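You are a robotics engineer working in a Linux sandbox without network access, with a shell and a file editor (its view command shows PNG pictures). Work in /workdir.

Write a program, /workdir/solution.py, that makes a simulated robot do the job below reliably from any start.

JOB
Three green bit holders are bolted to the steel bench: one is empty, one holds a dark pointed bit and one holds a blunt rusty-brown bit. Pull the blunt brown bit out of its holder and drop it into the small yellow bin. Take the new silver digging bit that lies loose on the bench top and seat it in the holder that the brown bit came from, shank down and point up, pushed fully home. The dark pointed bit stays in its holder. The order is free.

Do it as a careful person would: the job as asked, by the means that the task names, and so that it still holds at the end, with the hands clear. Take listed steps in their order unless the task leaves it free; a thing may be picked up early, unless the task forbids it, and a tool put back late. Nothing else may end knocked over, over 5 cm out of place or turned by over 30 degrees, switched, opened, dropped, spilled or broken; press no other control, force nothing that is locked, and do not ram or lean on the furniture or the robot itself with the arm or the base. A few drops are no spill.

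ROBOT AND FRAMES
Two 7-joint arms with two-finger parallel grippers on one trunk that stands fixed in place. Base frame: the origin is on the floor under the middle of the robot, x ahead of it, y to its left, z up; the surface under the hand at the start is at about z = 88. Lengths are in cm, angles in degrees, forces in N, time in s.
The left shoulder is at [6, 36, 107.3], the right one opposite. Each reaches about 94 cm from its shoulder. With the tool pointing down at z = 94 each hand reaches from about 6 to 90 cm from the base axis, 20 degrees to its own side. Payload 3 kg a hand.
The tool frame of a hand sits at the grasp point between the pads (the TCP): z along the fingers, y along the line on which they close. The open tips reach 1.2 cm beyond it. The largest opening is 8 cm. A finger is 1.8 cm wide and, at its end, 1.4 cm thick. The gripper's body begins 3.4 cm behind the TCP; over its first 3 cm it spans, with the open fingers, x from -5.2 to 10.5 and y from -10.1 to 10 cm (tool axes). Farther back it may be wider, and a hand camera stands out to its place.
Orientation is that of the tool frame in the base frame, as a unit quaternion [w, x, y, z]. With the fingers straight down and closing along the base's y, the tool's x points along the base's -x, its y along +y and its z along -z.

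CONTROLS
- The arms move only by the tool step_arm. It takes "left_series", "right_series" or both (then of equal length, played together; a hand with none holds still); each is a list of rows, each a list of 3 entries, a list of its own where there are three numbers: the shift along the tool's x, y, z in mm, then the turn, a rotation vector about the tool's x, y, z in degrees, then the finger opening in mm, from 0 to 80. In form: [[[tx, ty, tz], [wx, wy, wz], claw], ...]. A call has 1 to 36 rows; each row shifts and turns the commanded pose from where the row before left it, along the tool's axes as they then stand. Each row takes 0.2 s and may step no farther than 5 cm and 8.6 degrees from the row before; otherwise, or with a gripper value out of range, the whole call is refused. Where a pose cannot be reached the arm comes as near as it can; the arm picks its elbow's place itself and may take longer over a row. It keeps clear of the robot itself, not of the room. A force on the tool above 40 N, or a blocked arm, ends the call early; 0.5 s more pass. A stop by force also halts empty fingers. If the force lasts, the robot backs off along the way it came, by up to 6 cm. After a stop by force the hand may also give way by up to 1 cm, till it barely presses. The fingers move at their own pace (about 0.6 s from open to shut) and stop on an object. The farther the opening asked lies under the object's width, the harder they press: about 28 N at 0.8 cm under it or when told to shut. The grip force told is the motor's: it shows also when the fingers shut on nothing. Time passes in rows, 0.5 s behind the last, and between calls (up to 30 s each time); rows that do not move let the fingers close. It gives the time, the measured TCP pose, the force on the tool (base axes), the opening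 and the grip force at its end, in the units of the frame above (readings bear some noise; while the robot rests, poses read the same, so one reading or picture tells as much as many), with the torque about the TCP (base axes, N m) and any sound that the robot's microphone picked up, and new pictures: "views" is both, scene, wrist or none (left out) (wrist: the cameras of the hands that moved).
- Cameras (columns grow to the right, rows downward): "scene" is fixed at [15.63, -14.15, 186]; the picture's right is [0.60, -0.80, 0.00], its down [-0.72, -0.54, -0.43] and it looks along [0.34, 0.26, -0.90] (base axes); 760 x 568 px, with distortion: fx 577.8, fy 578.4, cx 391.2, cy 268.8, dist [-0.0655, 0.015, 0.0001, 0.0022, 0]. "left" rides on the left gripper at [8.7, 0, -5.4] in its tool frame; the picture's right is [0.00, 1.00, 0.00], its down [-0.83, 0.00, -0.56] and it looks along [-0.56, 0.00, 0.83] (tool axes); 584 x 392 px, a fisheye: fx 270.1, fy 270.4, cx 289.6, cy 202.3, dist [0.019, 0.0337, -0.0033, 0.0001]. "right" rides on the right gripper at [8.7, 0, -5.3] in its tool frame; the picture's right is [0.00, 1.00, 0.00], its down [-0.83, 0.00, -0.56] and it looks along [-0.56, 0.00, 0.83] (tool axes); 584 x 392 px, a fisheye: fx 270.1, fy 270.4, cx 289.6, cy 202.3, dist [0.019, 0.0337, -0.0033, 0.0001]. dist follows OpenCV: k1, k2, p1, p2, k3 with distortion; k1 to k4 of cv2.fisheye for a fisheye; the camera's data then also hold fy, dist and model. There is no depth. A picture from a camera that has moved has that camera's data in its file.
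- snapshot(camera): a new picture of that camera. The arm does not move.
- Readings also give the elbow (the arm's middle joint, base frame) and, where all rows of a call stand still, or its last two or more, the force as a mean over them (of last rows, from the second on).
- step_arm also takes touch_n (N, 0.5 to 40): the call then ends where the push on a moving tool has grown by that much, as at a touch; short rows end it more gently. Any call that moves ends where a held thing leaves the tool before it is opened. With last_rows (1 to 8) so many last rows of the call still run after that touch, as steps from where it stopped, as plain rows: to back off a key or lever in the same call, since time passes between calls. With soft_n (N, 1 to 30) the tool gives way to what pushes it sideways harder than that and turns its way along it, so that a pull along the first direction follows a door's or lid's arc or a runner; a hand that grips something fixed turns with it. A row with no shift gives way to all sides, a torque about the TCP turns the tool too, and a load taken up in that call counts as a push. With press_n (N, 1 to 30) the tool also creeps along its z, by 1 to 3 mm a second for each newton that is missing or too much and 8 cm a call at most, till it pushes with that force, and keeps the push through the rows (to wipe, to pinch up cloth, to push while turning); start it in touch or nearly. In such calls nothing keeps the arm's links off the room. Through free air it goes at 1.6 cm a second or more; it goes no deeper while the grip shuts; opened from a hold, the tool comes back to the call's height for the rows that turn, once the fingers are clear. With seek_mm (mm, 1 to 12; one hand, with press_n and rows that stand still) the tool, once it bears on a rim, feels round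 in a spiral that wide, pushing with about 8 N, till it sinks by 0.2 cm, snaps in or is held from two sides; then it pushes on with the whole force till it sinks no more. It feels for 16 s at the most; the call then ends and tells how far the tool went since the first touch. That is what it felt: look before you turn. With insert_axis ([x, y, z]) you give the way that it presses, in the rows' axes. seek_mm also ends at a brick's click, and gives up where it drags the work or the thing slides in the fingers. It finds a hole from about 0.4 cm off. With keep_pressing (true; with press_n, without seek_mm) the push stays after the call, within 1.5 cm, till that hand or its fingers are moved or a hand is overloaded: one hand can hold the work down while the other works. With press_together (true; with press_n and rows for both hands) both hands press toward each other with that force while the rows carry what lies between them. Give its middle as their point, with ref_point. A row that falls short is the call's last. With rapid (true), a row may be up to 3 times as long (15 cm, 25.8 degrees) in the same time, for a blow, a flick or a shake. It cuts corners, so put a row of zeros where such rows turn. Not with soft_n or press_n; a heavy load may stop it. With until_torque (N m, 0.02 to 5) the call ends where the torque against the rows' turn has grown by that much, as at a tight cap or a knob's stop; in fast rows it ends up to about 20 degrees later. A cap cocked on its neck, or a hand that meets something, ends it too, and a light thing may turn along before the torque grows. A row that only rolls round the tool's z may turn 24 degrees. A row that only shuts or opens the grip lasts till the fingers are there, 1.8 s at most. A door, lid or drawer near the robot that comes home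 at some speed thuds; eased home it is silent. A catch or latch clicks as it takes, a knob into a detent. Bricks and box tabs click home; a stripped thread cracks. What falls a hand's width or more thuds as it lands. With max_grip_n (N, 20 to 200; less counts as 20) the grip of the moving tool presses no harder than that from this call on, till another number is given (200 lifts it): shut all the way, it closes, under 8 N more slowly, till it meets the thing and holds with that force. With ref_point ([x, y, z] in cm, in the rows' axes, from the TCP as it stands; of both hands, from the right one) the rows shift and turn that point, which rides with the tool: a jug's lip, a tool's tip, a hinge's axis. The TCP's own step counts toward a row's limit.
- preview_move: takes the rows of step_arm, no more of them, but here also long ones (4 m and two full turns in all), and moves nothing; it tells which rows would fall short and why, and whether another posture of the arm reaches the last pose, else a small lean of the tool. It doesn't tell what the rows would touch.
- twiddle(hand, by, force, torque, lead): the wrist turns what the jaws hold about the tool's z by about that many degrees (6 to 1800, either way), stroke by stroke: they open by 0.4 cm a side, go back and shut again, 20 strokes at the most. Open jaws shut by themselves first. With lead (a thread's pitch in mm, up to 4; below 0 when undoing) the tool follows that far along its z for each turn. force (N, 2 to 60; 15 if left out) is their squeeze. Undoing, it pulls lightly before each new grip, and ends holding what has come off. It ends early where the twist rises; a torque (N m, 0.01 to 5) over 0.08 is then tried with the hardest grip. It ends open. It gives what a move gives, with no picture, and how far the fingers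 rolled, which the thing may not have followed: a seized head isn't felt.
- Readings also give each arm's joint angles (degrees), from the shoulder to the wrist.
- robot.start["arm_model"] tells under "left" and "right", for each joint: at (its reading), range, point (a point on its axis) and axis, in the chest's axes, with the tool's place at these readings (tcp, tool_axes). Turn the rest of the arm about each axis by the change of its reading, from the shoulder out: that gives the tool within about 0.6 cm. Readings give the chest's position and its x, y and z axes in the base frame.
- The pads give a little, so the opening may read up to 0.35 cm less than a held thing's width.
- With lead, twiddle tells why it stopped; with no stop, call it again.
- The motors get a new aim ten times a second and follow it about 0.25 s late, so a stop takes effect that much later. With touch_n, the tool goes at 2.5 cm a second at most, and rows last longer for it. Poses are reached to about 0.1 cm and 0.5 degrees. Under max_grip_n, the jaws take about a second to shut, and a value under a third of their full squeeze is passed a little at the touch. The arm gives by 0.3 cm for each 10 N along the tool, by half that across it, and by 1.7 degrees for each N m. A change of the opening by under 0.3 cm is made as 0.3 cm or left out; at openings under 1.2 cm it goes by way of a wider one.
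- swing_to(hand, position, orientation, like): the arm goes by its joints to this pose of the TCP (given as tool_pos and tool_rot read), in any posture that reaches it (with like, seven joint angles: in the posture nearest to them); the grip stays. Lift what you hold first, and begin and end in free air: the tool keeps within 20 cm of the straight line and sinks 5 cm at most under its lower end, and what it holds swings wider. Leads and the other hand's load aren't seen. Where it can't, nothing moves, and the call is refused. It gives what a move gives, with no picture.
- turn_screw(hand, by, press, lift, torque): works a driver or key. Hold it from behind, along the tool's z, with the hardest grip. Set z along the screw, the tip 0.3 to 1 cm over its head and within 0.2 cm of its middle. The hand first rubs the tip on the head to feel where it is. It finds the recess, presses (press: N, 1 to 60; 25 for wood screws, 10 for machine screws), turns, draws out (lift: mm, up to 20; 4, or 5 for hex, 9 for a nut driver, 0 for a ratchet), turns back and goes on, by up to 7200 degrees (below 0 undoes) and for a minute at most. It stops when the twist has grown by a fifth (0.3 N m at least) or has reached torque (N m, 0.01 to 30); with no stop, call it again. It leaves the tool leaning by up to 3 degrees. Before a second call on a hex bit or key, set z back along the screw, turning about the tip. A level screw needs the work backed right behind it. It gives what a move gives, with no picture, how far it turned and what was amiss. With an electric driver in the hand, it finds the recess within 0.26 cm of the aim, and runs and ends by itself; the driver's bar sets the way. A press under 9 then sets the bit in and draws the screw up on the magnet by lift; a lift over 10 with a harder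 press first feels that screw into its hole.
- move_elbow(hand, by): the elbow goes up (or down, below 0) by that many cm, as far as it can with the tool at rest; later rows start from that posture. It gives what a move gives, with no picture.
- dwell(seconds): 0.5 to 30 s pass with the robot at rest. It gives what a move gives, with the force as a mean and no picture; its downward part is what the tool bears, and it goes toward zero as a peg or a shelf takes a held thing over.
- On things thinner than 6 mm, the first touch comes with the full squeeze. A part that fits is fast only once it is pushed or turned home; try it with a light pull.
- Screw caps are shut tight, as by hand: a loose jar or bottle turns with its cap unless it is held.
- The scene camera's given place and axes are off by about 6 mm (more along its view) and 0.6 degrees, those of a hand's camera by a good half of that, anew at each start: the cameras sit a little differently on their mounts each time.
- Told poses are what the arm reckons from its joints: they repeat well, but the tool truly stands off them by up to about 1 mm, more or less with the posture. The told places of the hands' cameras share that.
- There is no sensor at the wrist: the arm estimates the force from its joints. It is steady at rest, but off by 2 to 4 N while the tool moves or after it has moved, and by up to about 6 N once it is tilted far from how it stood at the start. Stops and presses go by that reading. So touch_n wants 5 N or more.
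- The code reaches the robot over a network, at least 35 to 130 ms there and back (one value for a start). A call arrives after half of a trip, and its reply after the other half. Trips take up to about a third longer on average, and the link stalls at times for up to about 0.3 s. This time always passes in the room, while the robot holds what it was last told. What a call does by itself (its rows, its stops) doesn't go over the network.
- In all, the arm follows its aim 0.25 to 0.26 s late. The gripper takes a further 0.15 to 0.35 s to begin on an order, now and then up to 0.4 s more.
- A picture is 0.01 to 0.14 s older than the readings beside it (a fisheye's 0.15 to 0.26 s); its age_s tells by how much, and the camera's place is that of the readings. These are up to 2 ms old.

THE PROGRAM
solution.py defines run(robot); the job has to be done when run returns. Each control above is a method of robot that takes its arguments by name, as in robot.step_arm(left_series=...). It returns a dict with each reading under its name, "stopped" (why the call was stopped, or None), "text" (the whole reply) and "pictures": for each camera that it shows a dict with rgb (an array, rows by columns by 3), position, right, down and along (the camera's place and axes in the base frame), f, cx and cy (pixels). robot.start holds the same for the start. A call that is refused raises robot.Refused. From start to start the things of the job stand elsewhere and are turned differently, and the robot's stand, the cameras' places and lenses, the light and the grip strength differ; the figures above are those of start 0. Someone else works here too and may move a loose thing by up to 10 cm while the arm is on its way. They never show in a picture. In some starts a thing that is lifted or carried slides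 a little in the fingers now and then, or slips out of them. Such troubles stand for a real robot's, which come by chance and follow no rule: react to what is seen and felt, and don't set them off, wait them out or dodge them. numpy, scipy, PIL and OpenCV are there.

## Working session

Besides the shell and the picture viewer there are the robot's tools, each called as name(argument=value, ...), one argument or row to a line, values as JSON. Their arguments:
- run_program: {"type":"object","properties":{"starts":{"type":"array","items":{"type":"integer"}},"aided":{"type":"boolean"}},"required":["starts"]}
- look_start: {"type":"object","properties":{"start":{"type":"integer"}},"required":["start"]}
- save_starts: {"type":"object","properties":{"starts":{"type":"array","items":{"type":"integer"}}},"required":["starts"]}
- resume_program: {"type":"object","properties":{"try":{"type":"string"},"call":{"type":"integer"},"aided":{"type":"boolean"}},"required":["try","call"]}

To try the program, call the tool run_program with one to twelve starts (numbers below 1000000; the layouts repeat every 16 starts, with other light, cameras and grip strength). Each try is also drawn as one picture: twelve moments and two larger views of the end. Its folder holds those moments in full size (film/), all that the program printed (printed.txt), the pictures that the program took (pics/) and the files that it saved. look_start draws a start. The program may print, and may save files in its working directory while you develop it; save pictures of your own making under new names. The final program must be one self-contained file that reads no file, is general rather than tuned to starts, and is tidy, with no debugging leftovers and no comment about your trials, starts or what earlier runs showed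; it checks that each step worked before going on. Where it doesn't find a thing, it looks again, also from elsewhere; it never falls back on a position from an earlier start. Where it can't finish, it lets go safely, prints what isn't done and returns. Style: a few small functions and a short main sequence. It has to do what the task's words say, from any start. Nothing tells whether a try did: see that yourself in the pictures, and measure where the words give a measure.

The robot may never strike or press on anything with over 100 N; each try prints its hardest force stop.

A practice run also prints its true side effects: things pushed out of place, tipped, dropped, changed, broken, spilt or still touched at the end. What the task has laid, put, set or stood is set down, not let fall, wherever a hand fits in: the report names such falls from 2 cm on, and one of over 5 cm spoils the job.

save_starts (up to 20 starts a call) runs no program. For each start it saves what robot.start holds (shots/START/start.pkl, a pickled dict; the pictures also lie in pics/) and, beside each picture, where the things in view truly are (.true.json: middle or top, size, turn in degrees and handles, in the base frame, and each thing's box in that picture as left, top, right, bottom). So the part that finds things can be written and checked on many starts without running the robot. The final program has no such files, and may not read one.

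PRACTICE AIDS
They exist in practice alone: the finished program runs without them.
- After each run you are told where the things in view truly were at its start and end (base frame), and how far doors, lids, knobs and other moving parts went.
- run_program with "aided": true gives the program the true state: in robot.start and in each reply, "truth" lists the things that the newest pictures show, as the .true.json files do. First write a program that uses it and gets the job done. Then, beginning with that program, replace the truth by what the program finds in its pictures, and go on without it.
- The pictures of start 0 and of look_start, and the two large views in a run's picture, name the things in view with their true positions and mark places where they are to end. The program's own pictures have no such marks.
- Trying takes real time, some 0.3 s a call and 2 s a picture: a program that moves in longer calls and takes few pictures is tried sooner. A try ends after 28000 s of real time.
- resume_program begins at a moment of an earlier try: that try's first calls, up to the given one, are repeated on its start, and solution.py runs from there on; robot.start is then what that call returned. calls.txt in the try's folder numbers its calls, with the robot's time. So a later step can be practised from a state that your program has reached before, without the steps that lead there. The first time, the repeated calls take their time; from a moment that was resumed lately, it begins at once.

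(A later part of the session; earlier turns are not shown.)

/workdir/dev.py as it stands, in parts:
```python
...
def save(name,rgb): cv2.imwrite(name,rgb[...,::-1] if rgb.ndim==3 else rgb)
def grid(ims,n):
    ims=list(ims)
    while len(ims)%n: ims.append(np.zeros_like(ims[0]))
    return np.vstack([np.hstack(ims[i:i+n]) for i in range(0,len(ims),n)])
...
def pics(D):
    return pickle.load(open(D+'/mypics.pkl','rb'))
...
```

run_program(
  starts=[20,21,22,23,24,25,26,27],
  aided=true,
)

```text
start 20: the program ran to its end; ended at 239 s after 145 calls; force stops 0; side effects: none; picture: runs/012_start20/film.png
truly, at the start (base frame, cm): first bit holder middle [33.0, 7.0, 90.4], turned 90.0 degrees; blunt digging bit middle [33.0, 7.0, 92.4], turned 90.0 degrees; swarf bin middle [68.0, -2.1, 91.7], turned 165.0 degrees; new digging bit middle [54.0, -13.9, 89.6], turned -180.0 degrees; rivet press crank middle [45.0, -26.9, 110.3], turned to 0.0 degrees (shut 0.0, open 1130.0); rivet press ram middle [45.0, -32.0, 98.0], slid to 0.0 (shut 0.0, open 2.6); third tooth nut middle [52.0, 22.0, 94.0], turned to 45.0 degrees (shut -1080.0, open 60.0); second tooth nut middle [52.0, 10.0, 94.0], turned to 45.0 degrees (shut -1080.0, open 60.0); arbor press lever middle [44.4, -58.2, 134.4], turned to -0.0 degrees (shut 0.0, open 110.0); first tooth nut middle [52.0, -2.0, 94.0], turned to 45.0 degrees (shut -1080.0, open 60.0); part-worn digging bit middle [33.0, 15.5, 93.0], turned 90.0 degrees; hub bearing middle [69.0, -38.0, 93.3], slid to 0.0 (shut 0.0, open 1.5); headed boom pin middle [34.0, -10.0, 95.7], slid to 0.0 (shut 0.0, open 1.2); arbor press ram middle [52.0, -64.0, 114.2], slid to -0.0 (shut 0.0, open 7.0); joining pin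 middle [71.0, -20.0, 90.9], slid to 0.0 (shut 0.0, open 1.0); idler hub middle [69.0, -38.0, 90.2], turned 90.0 degrees
truly, at the end (base frame, cm): first bit holder middle [33.0, 7.0, 90.4], turned 90.0 degrees; blunt digging bit middle [67.4, -2.9, 91.6], turned 57.0 degrees; swarf bin middle [68.0, -2.1, 91.7], turned 165.0 degrees; new digging bit middle [33.0, 7.0, 93.3], turned 91.0 degrees; arbor press lever middle [44.4, -58.2, 134.4], turned to -0.0 degrees (shut 0.0, open 110.0); rivet press crank middle [45.0, -26.9, 110.3], turned to 0.0 degrees (shut 0.0, open 1130.0); arbor press ram middle [52.0, -64.0, 114.2], slid to -0.0 (shut 0.0, open 7.0)
truly, parts that move: rivet press crank turns from 0 (shut) to 1130 (open) degrees: 0 at the start, 0 to 0 on the way, 0 at the end; rivet press ram slides from 0 (shut) to 26 (open) mm: 0 at the start, 0 to 0 on the way, 0 at the end; third tooth nut turns from -1080 (shut) to 60 (open) degrees: 45 at the start, 45 to 45 on the way, 45 at the end; second tooth nut turns from -1080 (shut) to 60 (open) degrees: 45 at the start, 45 to 45 on the way, 45 at the end; arbor press lever turns from 0 (shut) to 110 (open) degrees: -0 at the start, -0 to -0 on the way, -0 at the end; first tooth nut turns from -1080 (shut) to 60 (open) degrees: 45 at the start, 45 to 45 on the way, 45 at the end; hub bearing slides from 0 (shut) to 15 (open) mm: 0 at the start, 0 to 0 on the way, 0 at the end; headed boom pin slides from 0 (shut) to 12 (open) mm: 0 at the start, 0 to 0 on the way, 0 at the end
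Trying again: the bit is not in the fingers.
Done.

start 21: the program ran to its end; ended at 494 s after 319 calls; force stops 0; side effects: none; picture: runs/012_start21/film.png
truly, at the start (base frame, cm): first bit holder middle [33.0, 12.0, 90.4], turned 90.0 degrees; blunt digging bit middle [33.0, 12.0, 92.4], turned 90.0 degrees; swarf bin middle [79.0, 4.7, 91.7], turned -57.0 degrees; new digging bit middle [54.0, -8.9, 89.6], turned -180.0 degrees; rivet press crank middle [45.0, -21.9, 110.3], turned to 0.0 degrees (shut 0.0, open 1130.0); third tooth nut middle [52.0, 27.0, 94.0], turned to 45.0 degrees (shut -1080.0, open 60.0); rivet press ram middle [45.0, -27.0, 98.0], slid to 0.0 (shut 0.0, open 2.6); second tooth nut middle [52.0, 15.0, 94.0], turned to 45.0 degrees (shut -1080.0, open 60.0); part-worn digging bit middle [33.0, 20.5, 93.0], turned 90.0 degrees; new spark plug middle [58.0, 45.0, 90.8], turned 90.0 degrees; joining pin middle [71.0, -15.0, 90.9], slid to 0.0 (shut 0.0, open 1.0); hub bearing middle [69.0, -33.0, 93.3], slid to 0.0 (shut 0.0, open 1.5); joining link middle [71.0, -15.0, 89.8], turned 90.0 degrees; first tooth nut middle [52.0, 3.0, 94.0], turned to 45.0 degrees (shut -1080.0, open 60.0); idler hub middle [69.0, -33.0, 90.2], turned 90.0 degrees; arbor press lever middle [44.4, -53.2, 134.4], turned to -0.0 degrees (shut 0.0, open 110.0)
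truly, at the end (base frame, cm): first bit holder middle [33.0, 12.0, 90.4], turned 90.0 degrees; blunt digging bit middle [76.8, 2.5, 89.9], turned -79.0 degrees; swarf bin middle [78.8, 5.1, 91.7], turned -58.0 degrees; new digging bit middle [41.4, -2.9, 89.8], turned 7.0 degrees; arbor press lever middle [44.4, -53.2, 134.4], turned to -0.0 degrees (shut 0.0, open 110.0); rivet press crank middle [45.0, -21.9, 110.3], turned to 0.0 degrees (shut 0.0, open 1130.0); arbor press ram middle [52.0, -59.0, 114.2], slid to -0.0 (shut 0.0, open 7.0); rivet press ram middle [45.0, -27.0, 98.0], slid to 0.0 (shut 0.0, open 2.6); part-worn digging bit middle [33.0, 20.5, 93.0], turned 90.0 degrees
truly, parts that move: rivet press crank turns from 0 (shut) to 1130 (open) degrees: 0 at the start, 0 to 0 on the way, 0 at the end; third tooth nut turns from -1080 (shut) to 60 (open) degrees: 45 at the start, 45 to 45 on the way, 45 at the end; rivet press ram slides from 0 (shut) to 26 (open) mm: 0 at the start, 0 to 0 on the way, 0 at the end; second tooth nut turns from -1080 (shut) to 60 (open) degrees: 45 at the start, 45 to 45 on the way, 45 at the end; joining pin slides from 0 (shut) to 10 (open) mm: 0 at the start, 0 to 0 on the way, 0 at the end; hub bearing slides from 0 (shut) to 15 (open) mm: 0 at the start, 0 to 0 on the way, 0 at the end; first tooth nut turns from -1080 (shut) to 60 (open) degrees: 45 at the start, 45 to 45 on the way, 45 at the end; arbor press lever turns from 0 (shut) to 110 (open) degrees: -0 at the start, -0 to -0 on the way, -0 at the end
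Trying again: the bit is not in the fingers.
Trying again: the hand has no room round the silver bit.
Trying again: the hand has no room round the silver bit.
Trying again: the hand has no room round the silver bit.
Trying again: the hand has no room round the silver bit.
Stopped: the hand has no room round the silver bit. Not done: standing the silver bit in the holder, pushing the silver bit home.

start 22: the program ran to its end; ended at 149 s after 94 calls; force stops 0; side effects: new bit was dropped, not set down; picture: runs/012_start22/film.png
truly, at the start (base frame, cm): first bit holder middle [38.0, 7.0, 90.4], turned 90.0 degrees; blunt digging bit middle [38.0, 7.0, 92.4], turned 90.0 degrees; swarf bin middle [81.7, 20.1, 91.7], turned 72.0 degrees; new digging bit middle [59.0, -13.9, 89.6], turned -180.0 degrees; rivet press crank middle [50.0, -26.9, 110.3], turned to 0.0 degrees (shut 0.0, open 1130.0); rivet press ram middle [50.0, -32.0, 98.0], slid to 0.0 (shut 0.0, open 2.6); third tooth nut middle [57.0, 22.0, 94.0], turned to 45.0 degrees (shut -1080.0, open 60.0); joining pin middle [76.0, -20.0, 90.9], slid to 0.0 (shut 0.0, open 1.0); first tooth nut middle [57.0, -2.0, 94.0], turned to 45.0 degrees (shut -1080.0, open 60.0); joining link middle [76.0, -20.0, 89.8], turned 90.0 degrees; second tooth nut middle [57.0, 10.0, 94.0], turned to 45.0 degrees (shut -1080.0, open 60.0); hub bearing middle [74.0, -38.0, 93.3], slid to 0.0 (shut 0.0, open 1.5); headed boom pin middle [39.0, -10.0, 95.7], slid to 0.0 (shut 0.0, open 1.2); idler hub middle [74.0, -38.0, 90.2], turned 90.0 degrees; new spark plug middle [63.0, 40.0, 90.8], turned 90.0 degrees; part-worn digging bit middle [38.0, 15.5, 93.0], turned 90.0 degrees
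truly, at the end (base frame, cm): first bit holder middle [38.0, 7.0, 90.4], turned 90.0 degrees; blunt digging bit middle [81.8, 20.1, 91.6], turned 78.0 degrees; swarf bin middle [81.7, 20.1, 91.7], turned 72.0 degrees; new digging bit middle [38.2, 7.0, 93.4], turned 90.0 degrees; arbor press lever middle [49.4, -58.2, 134.4], turned to -0.0 degrees (shut 0.0, open 110.0); rivet press crank middle [50.0, -26.9, 110.3], turned to 0.0 degrees (shut 0.0, open 1130.0); rivet press ram middle [50.0, -32.0, 98.0], slid to 0.0 (shut 0.0, open 2.6); arbor press ram middle [57.0, -64.0, 114.2], slid to -0.0 (shut 0.0, open 7.0)
truly, parts that move: rivet press crank turns from 0 (shut) to 1130 (open) degrees: 0 at the start, 0 to 0 on the way, 0 at the end; rivet press ram slides from 0 (shut) to 26 (open) mm: 0 at the start, 0 to 0 on the way, 0 at the end; third tooth nut turns from -1080 (shut) to 60 (open) degrees: 45 at the start, 45 to 45 on the way, 45 at the end; joining pin slides from 0 (shut) to 10 (open) mm: 0 at the start, 0 to 0 on the way, 0 at the end; first tooth nut turns from -1080 (shut) to 60 (open) degrees: 45 at the start, 45 to 45 on the way, 45 at the end; second tooth nut turns from -1080 (shut) to 60 (open) degrees: 45 at the start, 45 to 45 on the way, 45 at the end; hub bearing slides from 0 (shut) to 15 (open) mm: 0 at the start, 0 to 0 on the way, 0 at the end; headed boom pin slides from 0 (shut) to 12 (open) mm: 0 at the start, 0 to 0 on the way, 0 at the end
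Trying again: the bit is not in the fingers.
Done.

start 23: the program ran to its end; ended at 243 s after 146 calls; force stops 0; side effects: none; picture: runs/012_start23/film.png
truly, at the start (base frame, cm): first bit holder middle [38.0, 7.0, 90.4], turned 90.0 degrees; blunt digging bit middle [38.0, 7.0, 92.4], turned 90.0 degrees; swarf bin middle [83.5, 15.9, 91.7], turned -100.0 degrees; new digging bit middle [59.0, -13.9, 89.6], turned -180.0 degrees; rivet press crank middle [50.0, -26.9, 110.3], turned to 0.0 degrees (shut 0.0, open 1130.0); rivet press ram middle [50.0, -32.0, 98.0], slid to 0.0 (shut 0.0, open 2.6); hub bearing middle [74.0, -38.0, 93.3], slid to 0.0 (shut 0.0, open 1.5); joining pin middle [76.0, -20.0, 90.9], slid to 0.0 (shut 0.0, open 1.0); third tooth nut middle [57.0, 22.0, 94.0], turned to 45.0 degrees (shut -1080.0, open 60.0); joining link middle [76.0, -20.0, 89.8], turned 90.0 degrees; first tooth nut middle [57.0, -2.0, 94.0], turned to 45.0 degrees (shut -1080.0, open 60.0); part-worn digging bit middle [38.0, 15.5, 93.0], turned 90.0 degrees; second tooth nut middle [57.0, 10.0, 94.0], turned to 45.0 degrees (shut -1080.0, open 60.0); idler hub middle [74.0, -38.0, 90.2], turned 90.0 degrees; headed boom pin middle [39.0, -10.0, 95.7], slid to 0.0 (shut 0.0, open 1.2); arbor press ram middle [57.0, -64.0, 114.2], slid to -0.0 (shut 0.0, open 7.0)
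truly, at the end (base frame, cm): first bit holder middle [38.0, 7.0, 90.4], turned 90.0 degrees; blunt digging bit middle [81.3, 16.8, 89.9], turned 77.0 degrees; swarf bin middle [83.2, 16.0, 91.7], turned -100.0 degrees; new digging bit middle [38.0, 7.0, 93.3], turned 90.0 degrees; arbor press lever middle [49.4, -58.2, 134.4], turned to -0.0 degrees (shut 0.0, open 110.0); rivet press crank middle [50.0, -26.9, 110.3], turned to 0.0 degrees (shut 0.0, open 1130.0); arbor press ram middle [57.0, -64.0, 114.2], slid to -0.0 (shut 0.0, open 7.0)
truly, parts that move: rivet press crank turns from 0 (shut) to 1130 (open) degrees: 0 at the start, 0 to 0 on the way, 0 at the end; rivet press ram slides from 0 (shut) to 26 (open) mm: 0 at the start, 0 to 0 on the way, 0 at the end; hub bearing slides from 0 (shut) to 15 (open) mm: 0 at the start, 0 to 0 on the way, 0 at the end; joining pin slides from 0 (shut) to 10 (open) mm: 0 at the start, 0 to 0 on the way, 0 at the end; third tooth nut turns from -1080 (shut) to 60 (open) degrees: 45 at the start, 45 to 45 on the way, 45 at the end; first tooth nut turns from -1080 (shut) to 60 (open) degrees: 45 at the start, 45 to 45 on the way, 45 at the end; second tooth nut turns from -1080 (shut) to 60 (open) degrees: 45 at the start, 45 to 45 on the way, 45 at the end; headed boom pin slides from 0 (shut) to 12 (open) mm: 0 at the start, 0 to 0 on the way, 0 at the end
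Trying again: the bit is not in the fingers.
Done.

start 24: the program ran to its end; ended at 499 s after 300 calls; force stops 0; side effects: none; picture: runs/012_start24/film.png
truly, at the start (base frame, cm): first bit holder middle [33.0, 7.0, 90.4], turned 90.0 degrees; blunt digging bit middle [33.0, 7.0, 92.4], turned 90.0 degrees; swarf bin middle [76.9, 4.3, 91.7], turned 157.0 degrees; new digging bit middle [54.0, -13.9, 89.6], turned -180.0 degrees; rivet press crank middle [45.0, -26.9, 110.3], turned to 0.0 degrees (shut 0.0, open 1130.0); third tooth nut middle [52.0, 22.0, 94.0], turned to 45.0 degrees (shut -1080.0, open 60.0); second tooth nut middle [52.0, 10.0, 94.0], turned to 45.0 degrees (shut -1080.0, open 60.0); rivet press ram middle [45.0, -32.0, 98.0], slid to 0.0 (shut 0.0, open 2.6); joining pin middle [71.0, -20.0, 90.9], slid to 0.0 (shut 0.0, open 1.0); new spark plug middle [58.0, 40.0, 90.8], turned 90.0 degrees; joining link middle [71.0, -20.0, 89.8], turned 90.0 degrees; part-worn digging bit middle [33.0, 15.5, 93.0], turned 90.0 degrees; first tooth nut middle [52.0, -2.0, 94.0], turned to 45.0 degrees (shut -1080.0, open 60.0); hub bearing middle [69.0, -38.0, 93.3], slid to 0.0 (shut 0.0, open 1.5); idler hub middle [69.0, -38.0, 90.2], turned 90.0 degrees; headed boom pin middle [34.0, -10.0, 95.7], slid to 0.0 (shut 0.0, open 1.2)
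truly, at the end (base frame, cm): first bit holder middle [33.0, 7.0, 90.4], turned 90.0 degrees; blunt digging bit middle [33.0, 7.7, 94.1], turned 90.0 degrees; swarf bin middle [76.9, 4.3, 91.7], turned 157.0 degrees; new digging bit middle [54.0, -13.9, 89.6], turned -180.0 degrees; arbor press lever middle [44.4, -58.2, 134.4], turned to -0.0 degrees (shut 0.0, open 110.0); rivet press crank middle [45.0, -26.9, 110.3], turned to 0.0 degrees (shut 0.0, open 1130.0); arbor press ram middle [52.0, -64.0, 114.2], slid to -0.0 (shut 0.0, open 7.0)
truly, parts that move: rivet press crank turns from 0 (shut) to 1130 (open) degrees: 0 at the start, 0 to 0 on the way, 0 at the end; third tooth nut turns from -1080 (shut) to 60 (open) degrees: 45 at the start, 45 to 45 on the way, 45 at the end; second tooth nut turns from -1080 (shut) to 60 (open) degrees: 45 at the start, 45 to 45 on the way, 45 at the end; rivet press ram slides from 0 (shut) to 26 (open) mm: 0 at the start, 0 to 0 on the way, 0 at the end; joining pin slides from 0 (shut) to 10 (open) mm: 0 at the start, 0 to 0 on the way, 0 at the end; first tooth nut turns from -1080 (shut) to 60 (open) degrees: 45 at the start, 45 to 45 on the way, 45 at the end; hub bearing slides from 0 (shut) to 15 (open) mm: 0 at the start, 0 to 0 on the way, 0 at the end; headed boom pin slides from 0 (shut) to 12 (open) mm: 0 at the start, 0 to 0 on the way, 0 at the end
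Trying again: the bit is not in the fingers.
Trying again: the hand has no room round the brown bit.
Trying again: the hand has no room round the brown bit.
Trying again: the brown bit is no longer where it was seen.
Trying again: the hand has no room round the brown bit.
Stopped: the brown bit is no longer where it was seen. Not done: dropping the brown bit into the bin, standing the silver bit in the holder, pushing the silver bit home.

start 25: the program ran to its end; ended at 240 s after 142 calls; force stops 0; side effects: none; picture: runs/012_start25/film.png
truly, at the start (base frame, cm): first bit holder middle [33.0, 7.0, 90.4], turned 90.0 degrees; blunt digging bit middle [33.0, 7.0, 92.4], turned 90.0 degrees; swarf bin middle [69.2, 11.6, 91.7], turned 116.0 degrees; new digging bit middle [54.0, -13.9, 89.6], turned -180.0 degrees; rivet press crank middle [45.0, -26.9, 110.3], turned to 0.0 degrees (shut 0.0, open 1130.0); third tooth nut middle [52.0, 22.0, 94.0], turned to 45.0 degrees (shut -1080.0, open 60.0); first tooth nut middle [52.0, -2.0, 94.0], turned to 45.0 degrees (shut -1080.0, open 60.0); second tooth nut middle [52.0, 10.0, 94.0], turned to 45.0 degrees (shut -1080.0, open 60.0); rivet press ram middle [45.0, -32.0, 98.0], slid to 0.0 (shut 0.0, open 2.6); part-worn digging bit middle [33.0, 15.5, 93.0], turned 90.0 degrees; joining pin middle [71.0, -20.0, 90.9], slid to 0.0 (shut 0.0, open 1.0); joining link middle [71.0, -20.0, 89.8], turned 90.0 degrees; headed boom pin middle [34.0, -10.0, 95.7], slid to 0.0 (shut 0.0, open 1.2); new spark plug middle [58.0, 40.0, 90.8], turned 90.0 degrees; hub bearing middle [69.0, -38.0, 93.3], slid to 0.0 (shut 0.0, open 1.5); idler hub middle [69.0, -38.0, 90.2], turned 90.0 degrees
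truly, at the end (base frame, cm): first bit holder middle [33.0, 7.0, 90.4], turned 90.0 degrees; blunt digging bit middle [68.6, 11.6, 91.6], turned 68.0 degrees; swarf bin middle [69.2, 11.6, 91.7], turned 116.0 degrees; new digging bit middle [33.0, 7.0, 93.3], turned 105.0 degrees; arbor press lever middle [44.4, -58.2, 134.4], turned to -0.0 degrees (shut 0.0, open 110.0); rivet press crank middle [45.0, -26.9, 110.3], turned to 0.0 degrees (shut 0.0, open 1130.0); arbor press ram middle [52.0, -64.0, 114.2], slid to -0.0 (shut 0.0, open 7.0)
truly, parts that move: rivet press crank turns from 0 (shut) to 1130 (open) degrees: 0 at the start, 0 to 0 on the way, 0 at the end; third tooth nut turns from -1080 (shut) to 60 (open) degrees: 45 at the start, 45 to 45 on the way, 45 at the end; first tooth nut turns from -1080 (shut) to 60 (open) degrees: 45 at the start, 45 to 45 on the way, 45 at the end; second tooth nut turns from -1080 (shut) to 60 (open) degrees: 45 at the start, 45 to 45 on the way, 45 at the end; rivet press ram slides from 0 (shut) to 26 (open) mm: 0 at the start, 0 to 0 on the way, 0 at the end; joining pin slides from 0 (shut) to 10 (open) mm: 0 at the start, 0 to 0 on the way, 0 at the end; headed boom pin slides from 0 (shut) to 12 (open) mm: 0 at the start, 0 to 0 on the way, 0 at the end; hub bearing slides from 0 (shut) to 15 (open) mm: 0 at the start, 0 to 0 on the way, 0 at the end
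Trying again: the bit is not in the fingers.
Done.

start 26: the program ran to its end; ended at 295 s after 179 calls; force stops 5, the hardest at 68 N; side effects: none; picture: runs/012_start26/film.png
truly, at the start (base frame, cm): first bit holder middle [33.0, 2.0, 90.4], turned 90.0 degrees; blunt digging bit middle [33.0, 2.0, 92.4], turned 90.0 degrees; swarf bin middle [76.5, 3.7, 91.7], turned 15.0 degrees; new digging bit middle [54.0, -18.9, 89.6], turned -180.0 degrees; rivet press crank middle [45.0, -31.9, 110.3], turned to 0.0 degrees (shut 0.0, open 1130.0); third tooth nut middle [52.0, 17.0, 94.0], turned to 45.0 degrees (shut -1080.0, open 60.0); hub bearing middle [69.0, -43.0, 93.3], slid to 0.0 (shut 0.0, open 1.5); joining pin middle [71.0, -25.0, 90.9], slid to 0.0 (shut 0.0, open 1.0); new spark plug middle [58.0, 35.0, 90.8], turned 90.0 degrees; joining link middle [71.0, -25.0, 89.8], turned 90.0 degrees; idler hub middle [69.0, -43.0, 90.2], turned 90.0 degrees; new oil filter middle [71.0, 42.0, 92.4], turned 90.0 degrees; first tooth nut middle [52.0, -7.0, 94.0], turned to 45.0 degrees (shut -1080.0, open 60.0); second tooth nut middle [52.0, 5.0, 94.0], turned to 45.0 degrees (shut -1080.0, open 60.0); headed boom pin middle [34.0, -15.0, 95.7], slid to 0.0 (shut 0.0, open 1.2); used oil filter middle [55.0, 57.5, 98.9], turned 90.0 degrees
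truly, at the end (base frame, cm): first bit holder middle [33.0, 2.0, 90.4], turned 90.0 degrees; blunt digging bit middle [75.2, 6.7, 89.9], turned 88.0 degrees; swarf bin middle [76.3, 3.7, 91.7], turned 15.0 degrees; new digging bit middle [53.6, -31.0, 89.7], turned -8.0 degrees; rivet press crank middle [45.0, -31.9, 110.3], turned to 0.0 degrees (shut 0.0, open 1130.0); arbor press lever middle [44.4, -63.2, 134.4], turned to -0.0 degrees (shut 0.0, open 110.0); rivet press ram middle [45.0, -37.0, 98.0], slid to 0.0 (shut 0.0, open 2.6); sooty spark plug middle [46.0, 68.0, 117.3], turned 90.0 degrees; headed boom pin middle [34.0, -15.0, 95.7], slid to 0.0 (shut 0.0, open 1.2)
truly, parts that move: rivet press crank turns from 0 (shut) to 1130 (open) degrees: 0 at the start, 0 to 0 on the way, 0 at the end; third tooth nut turns from -1080 (shut) to 60 (open) degrees: 45 at the start, 45 to 45 on the way, 45 at the end; hub bearing slides from 0 (shut) to 15 (open) mm: 0 at the start, 0 to 0 on the way, 0 at the end; joining pin slides from 0 (shut) to 10 (open) mm: 0 at the start, 0 to 0 on the way, 0 at the end; first tooth nut turns from -1080 (shut) to 60 (open) degrees: 45 at the start, 45 to 45 on the way, 45 at the end; second tooth nut turns from -1080 (shut) to 60 (open) degrees: 45 at the start, 45 to 45 on the way, 45 at the end; headed boom pin slides from 0 (shut) to 12 (open) mm: 0 at the start, 0 to 0 on the way, 0 at the end; arbor press lever turns from 0 (shut) to 110 (open) degrees: -0 at the start, -0 to -0 on the way, -0 at the end
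Trying again: the bit is not in the fingers.
Trying again: stopped in row 5 (left hand): the force on the tool passed its limit at 63 N (the readings are from after the stop); the commanded pose is now the measured one.
Trying again: stopped in row 5 (left hand): the force on the tool passed its limit at 49 N (the readings are from after the stop); the commanded pose is now the measured one.
Trying again: stopped in row 5 (left hand): the force on the tool passed its limit at 62 N (the readings are from after the stop); the commanded pose is now the measured one.
Trying again: stopped in row 5 (left hand): the force on the tool passed its limit at 60 N (the readings are from after the stop); the commanded pose is now the measured one.
Stopped: stopped in row 5 (left hand): the force on the tool passed its limit at 68 N (the readings are from after the stop); the commanded pose is now the measured one. Not done: standing the silver bit in the holder, pushing the silver bit home.

start 27: the program ran to its end; ended at 726 s after 423 calls; force stops 0; side effects: none; picture: runs/012_start27/film.png
truly, at the start (base frame, cm): first bit holder middle [33.0, 12.0, 90.4], turned 90.0 degrees; blunt digging bit middle [33.0, 12.0, 92.4], turned 90.0 degrees; swarf bin middle [69.6, 18.0, 91.7], turned 76.0 degrees; new digging bit middle [54.0, -8.9, 89.6], turned -180.0 degrees; rivet press crank middle [45.0, -21.9, 110.3], turned to 0.0 degrees (shut 0.0, open 1130.0); first tooth nut middle [52.0, 3.0, 94.0], turned to 45.0 degrees (shut -1080.0, open 60.0); joining pin middle [71.0, -15.0, 90.9], slid to 0.0 (shut 0.0, open 1.0); rivet press ram middle [45.0, -27.0, 98.0], slid to 0.0 (shut 0.0, open 2.6); joining link middle [71.0, -15.0, 89.8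], turned 90.0 degrees; headed boom pin middle [34.0, -5.0, 95.7], slid to 0.0 (shut 0.0, open 1.2); second tooth nut middle [52.0, 15.0, 94.0], turned to 45.0 degrees (shut -1080.0, open 60.0); third tooth nut middle [52.0, 27.0, 94.0], turned to 45.0 degrees (shut -1080.0, open 60.0); hub bearing middle [69.0, -33.0, 93.3], slid to 0.0 (shut 0.0, open 1.5); idler hub middle [69.0, -33.0, 90.2], turned 90.0 degrees; new spark plug middle [58.0, 45.0, 90.8], turned 90.0 degrees; used oil filter middle [55.0, 67.5, 98.9], turned 90.0 degrees
truly, at the end (base frame, cm): first bit holder middle [33.0, 12.0, 90.4], turned 90.0 degrees; blunt digging bit middle [69.2, 18.0, 91.6], turned 74.0 degrees; swarf bin middle [69.6, 18.0, 91.7], turned 76.0 degrees; new digging bit middle [41.6, -0.6, 89.8], turned -26.0 degrees; arbor press lever middle [44.4, -53.2, 134.4], turned to -0.0 degrees (shut 0.0, open 110.0); rivet press crank middle [45.0, -21.9, 110.3], turned to 0.0 degrees (shut 0.0, open 1130.0); arbor press ram middle [52.0, -59.0, 114.2], slid to -0.0 (shut 0.0, open 7.0); part-worn digging bit middle [33.0, 20.5, 93.0], turned 90.0 degrees
truly, parts that move: rivet press crank turns from 0 (shut) to 1130 (open) degrees: 0 at the start, 0 to 0 on the way, 0 at the end; first tooth nut turns from -1080 (shut) to 60 (open) degrees: 45 at the start, 45 to 45 on the way, 45 at the end; joining pin slides from 0 (shut) to 10 (open) mm: 0 at the start, 0 to 0 on the way, 0 at the end; rivet press ram slides from 0 (shut) to 26 (open) mm: 0 at the start, 0 to 0 on the way, 0 at the end; headed boom pin slides from 0 (shut) to 12 (open) mm: 0 at the start, 0 to 0 on the way, 0 at the end; second tooth nut turns from -1080 (shut) to 60 (open) degrees: 45 at the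 start, 45 to 45 on the way, 45 at the end; third tooth nut turns from -1080 (shut) to 60 (open) degrees: 45 at the start, 45 to 45 on the way, 45 at the end; hub bearing slides from 0 (shut) to 15 (open) mm: 0 at the start, 0 to 0 on the way, 0 at the end
Trying again: the bit is not in the fingers.
Trying again: the silver bit is no longer where it was seen.
Trying again: the silver bit is no longer where it was seen.
Trying again: the silver bit is no longer where it was seen.
Trying again: the silver bit is no longer where it was seen.
Stopped: the silver bit is no longer where it was seen. Not done: standing the silver bit in the holder, pushing the silver bit home.
```

```bash
cd /workdir && cat > after.sh <<'E'
#!/bin/bash
# after.sh RUN N : log after the drop
echo "== $1"; sed -n '/DROP/,$p' runs/$1/log.txt | grep -v "^[0-9.]*   pic" | grep -v "^[0-9.]*   step.*\] $" | grep -v "lying_guesses\|newcomers\|find_bin" | sed 's/ q \[.*stopped in/ /; s/(left hand): the force.*//' | cut -c1-150 | head -${2:-12}
E
chmod +x after.sh; for s in 21 24 26 27; do ./after.sh 012_start$s 12; done; for s in 20 23 25; do ./after.sh 012_start$s 5; done
cat > t6.py <<'E'
import dev,sys,re,cv2
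ims=[]
for r in sys.argv[1:]:
    D='runs/'+r; P=dev.pics(D); L=open(D+'/log.txt').read(); L=L[L.index('DROP'):]; 
    k=L.index('look_at_loose') if 'look_at_loose' in L else len(L)
    i=int(re.findall(r'pic (\d+)',L[:k])[-1])
    ims+=[cv2.resize(P[min(j,len(P)-1)]['rgb'],(584,392)) for j in (i-2,i-1,i+2)]
dev.save('v/a.png',cv2.resize(dev.grid(ims,3),None,fx=.8,fy=.8,interpolation=cv2.INTER_AREA))
E
python t6.py 012_start21 012_start24 012_start26 012_start27
```

```text
== 012_start21
109.5 DROP [47.14, -1.68, 105.05]
112.9 insert SETBACK the bit is not in the fingers
120.6 fit_standing None ([41.4, -2.9, 89.8], 7.0, 79)
148.8 look_at_loose Bit([41.38 -2.91 89.86] [-0.1   0.98  0.17] 0.35) ([41.4, -2.9, 89.8], 7.0, 79)
160.1   step l 3 {'touch_n': 9} [41.37, -2.83, 97.71] F [0.6, 0.6, 1.3] w 5.46  row 2 
166.9   step l 3 {'touch_n': 9} [41.36, -2.89, 97.74] F [0.3, -0.6, 2.7] w 5.46  row 2 
179.1   step l 3 {'touch_n': 9} [41.5, -3.01, 95.92] F [-0.7, 0.2, 0.5] w 5.46  row 3 
188.0   step l 3 {'touch_n': 9} [41.39, -2.92, 97.73] F [1.4, 1.6, 1.9] w 5.46  row 2 
188.0 pick_up SETBACK the hand has no room round the silver bit
196.8 fit_standing None ([41.4, -2.9, 89.8], 7.0, 79)
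224.3 look_at_loose Bit([41.42 -2.92 89.9 ] [-0.09  0.98  0.18] 0.36) ([41.4, -2.9, 89.8], 7.0, 79)
235.7   step l 3 {'touch_n': 9} [41.38, -2.91, 97.76] F [1.1, 1.7, 1.3] w 5.46  row 2 
== 012_start24
40.6 DROP [32.97, 7.07, 98.78]
43.2 pull_out SETBACK the bit is not in the fingers
50.2 fit_standing None ([33.0, 7.7, 94.1], 90.0, 16)
56.3 lies_in_bin False ([33.0, 7.7, 94.1], 90.0, 16) ([76.9, 4.3, 91.7], 157.0, 0)
85.3 look_at_loose Bit([53.07 14.28 90.63] [ 0.69 -0.44 -0.58] 0.37) ([33.0, 7.7, 94.1], 90.0, 16)
100.0   step l 3 {'touch_n': 9} [53.8, 13.82, 95.85] F [-2.2, -0.7, 2.2] w 5.5  row 3 
112.4   step l 3 {'touch_n': 9} [53.81, 13.84, 95.88] F [0.2, -0.7, 2.7] w 5.46  row 3 
124.0   step l 3 {'touch_n': 9} [53.79, 13.82, 95.85] F [-1.6, -2.1, 4.3] w 5.5  row 3 
136.7   step l 3 {'touch_n': 9} [53.72, 13.79, 95.86] F [-2.4, -0.2, 1.7] w 5.5  row 3 
148.4   step l 2 {'touch_n': 9} [53.73, 13.91, 94.41] F [-4.2, 0.0, 2.6] w 5.5  row 1 
148.4 pick_up SETBACK the hand has no room round the brown bit
158.7 fit_standing None ([33.0, 7.7, 94.1], 90.0, 16)
== 012_start26
109.2 DROP [50.1, -14.85, 104.96]
111.9 insert SETBACK the bit is not in the fingers
119.6 fit_standing None ([53.6, -31.0, 89.7], -8.0, 109)
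147.2   step l 5 {} [47.16, -23.29, 105.85] F [4.0, -0.4, 0.2] w 5.47  row 5 
147.2 look_at_loose SETBACK stopped in row 5 
147.2 pick_up SETBACK stopped in row 5 
155.2 fit_standing None ([53.6, -31.0, 89.7], -8.0, 109)
182.9   step l 5 {} [47.28, -23.3, 105.72] F [4.1, 0.3, 1.6] w 5.47  row 5 
182.9 look_at_loose SETBACK stopped in row 5 
182.9 pick_up SETBACK stopped in row 5 
191.1 fit_standing None ([53.6, -31.0, 89.7], -8.0, 109)
218.4   step l 5 {} [47.16, -23.28, 105.73] F [4.8, 0.4, -0.3] w 5.47  row 5 
== 012_start27
113.9 DROP [47.06, -1.97, 105.02]
117.0 insert SETBACK the bit is not in the fingers
125.1 fit_standing None ([41.6, -0.6, 89.8], -26.0, 79)
154.6 look_at_loose None ([41.6, -0.6, 89.8], -26.0, 79)
179.4 look_at_loose Bit([41.57 -0.64 89.69] [0.22 0.96 0.18] 0.37) ([41.6, -0.6, 89.8], -26.0, 79)
196.9   step l 2 {'touch_n': 9} [41.56, -0.59, 90.41] F [1.1, 1.5, 2.7] w 5.49  row 2 
205.5   step l 3 {'touch_n': 9} [41.67, -0.55, 95.85] F [-0.6, 0.4, 2.6] w 5.49  row 3 
218.6   step l 2 {'touch_n': 9} [41.58, -0.59, 91.97] F [0.1, 2.5, 1.9] w 5.49  row 2 
233.3 pick_up SETBACK the silver bit is no longer where it was seen
248.4 fit_standing None ([41.6, -0.6, 89.8], -26.0, 79)
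277.0 look_at_loose None ([41.6, -0.6, 89.8], -26.0, 79)
301.4 look_at_loose Bit([41.61 -0.64 89.71] [0.23 0.95 0.19] 0.36) ([41.6, -0.6, 89.8], -26.0, 79)
== 012_start20
109.1 DROP [53.95, -13.83, 92.21]
112.1 pick_up SETBACK the bit is not in the fingers
122.0 fit_standing None ([54.2, -14.7, 89.8], -180.0, 79)
150.9 look_at_loose Bit([ 54.12 -14.77  89.51] [0.01 0.98 0.18] 0.33) ([54.2, -14.7, 89.8], -180.0, 79)
171.0 pick_up Bit([-0.01  0.01 -0.01] [ 0.99 -0.   -0.17] 0.44) ([54.2, -14.7, 93.7], -180.0, 79)
== 012_start23
45.2 DROP [67.97, 12.71, 105.78]
55.8 fit_standing None ([69.1, 12.5, 91.2], 80.0, 0)
62.4 lies_in_bin False ([69.1, 12.5, 91.2], 80.0, 0) ([83.5, 15.9, 91.7], -100.0, 0)
91.2 look_at_loose Bit([69.29 12.21 91.49] [ 0.01 -0.    1.  ] 0.50) ([69.1, 12.5, 91.2], 80.0, 0)
110.4 pick_up Bit([ 0.05 -0.01  1.  ] [ 0.  0. -1.] 0.61) ([69.2, 12.4, 95.1], 80.0, 0)
== 012_start25
110.8 DROP [53.96, -13.69, 104.99]
113.7 insert SETBACK the bit is not in the fingers
122.0 fit_standing None ([54.4, -15.5, 89.8], -175.0, 79)
151.6 look_at_loose Bit([ 54.31 -15.54  89.83] [-0.04  0.98  0.17] 0.32) ([54.4, -15.5, 89.8], -175.0, 79)
171.0 pick_up Bit([ 0.   -0.05 -0.01] [ 0.99  0.01 -0.16] 0.41) ([54.4, -15.5, 93.8], -175.0, 79)
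```

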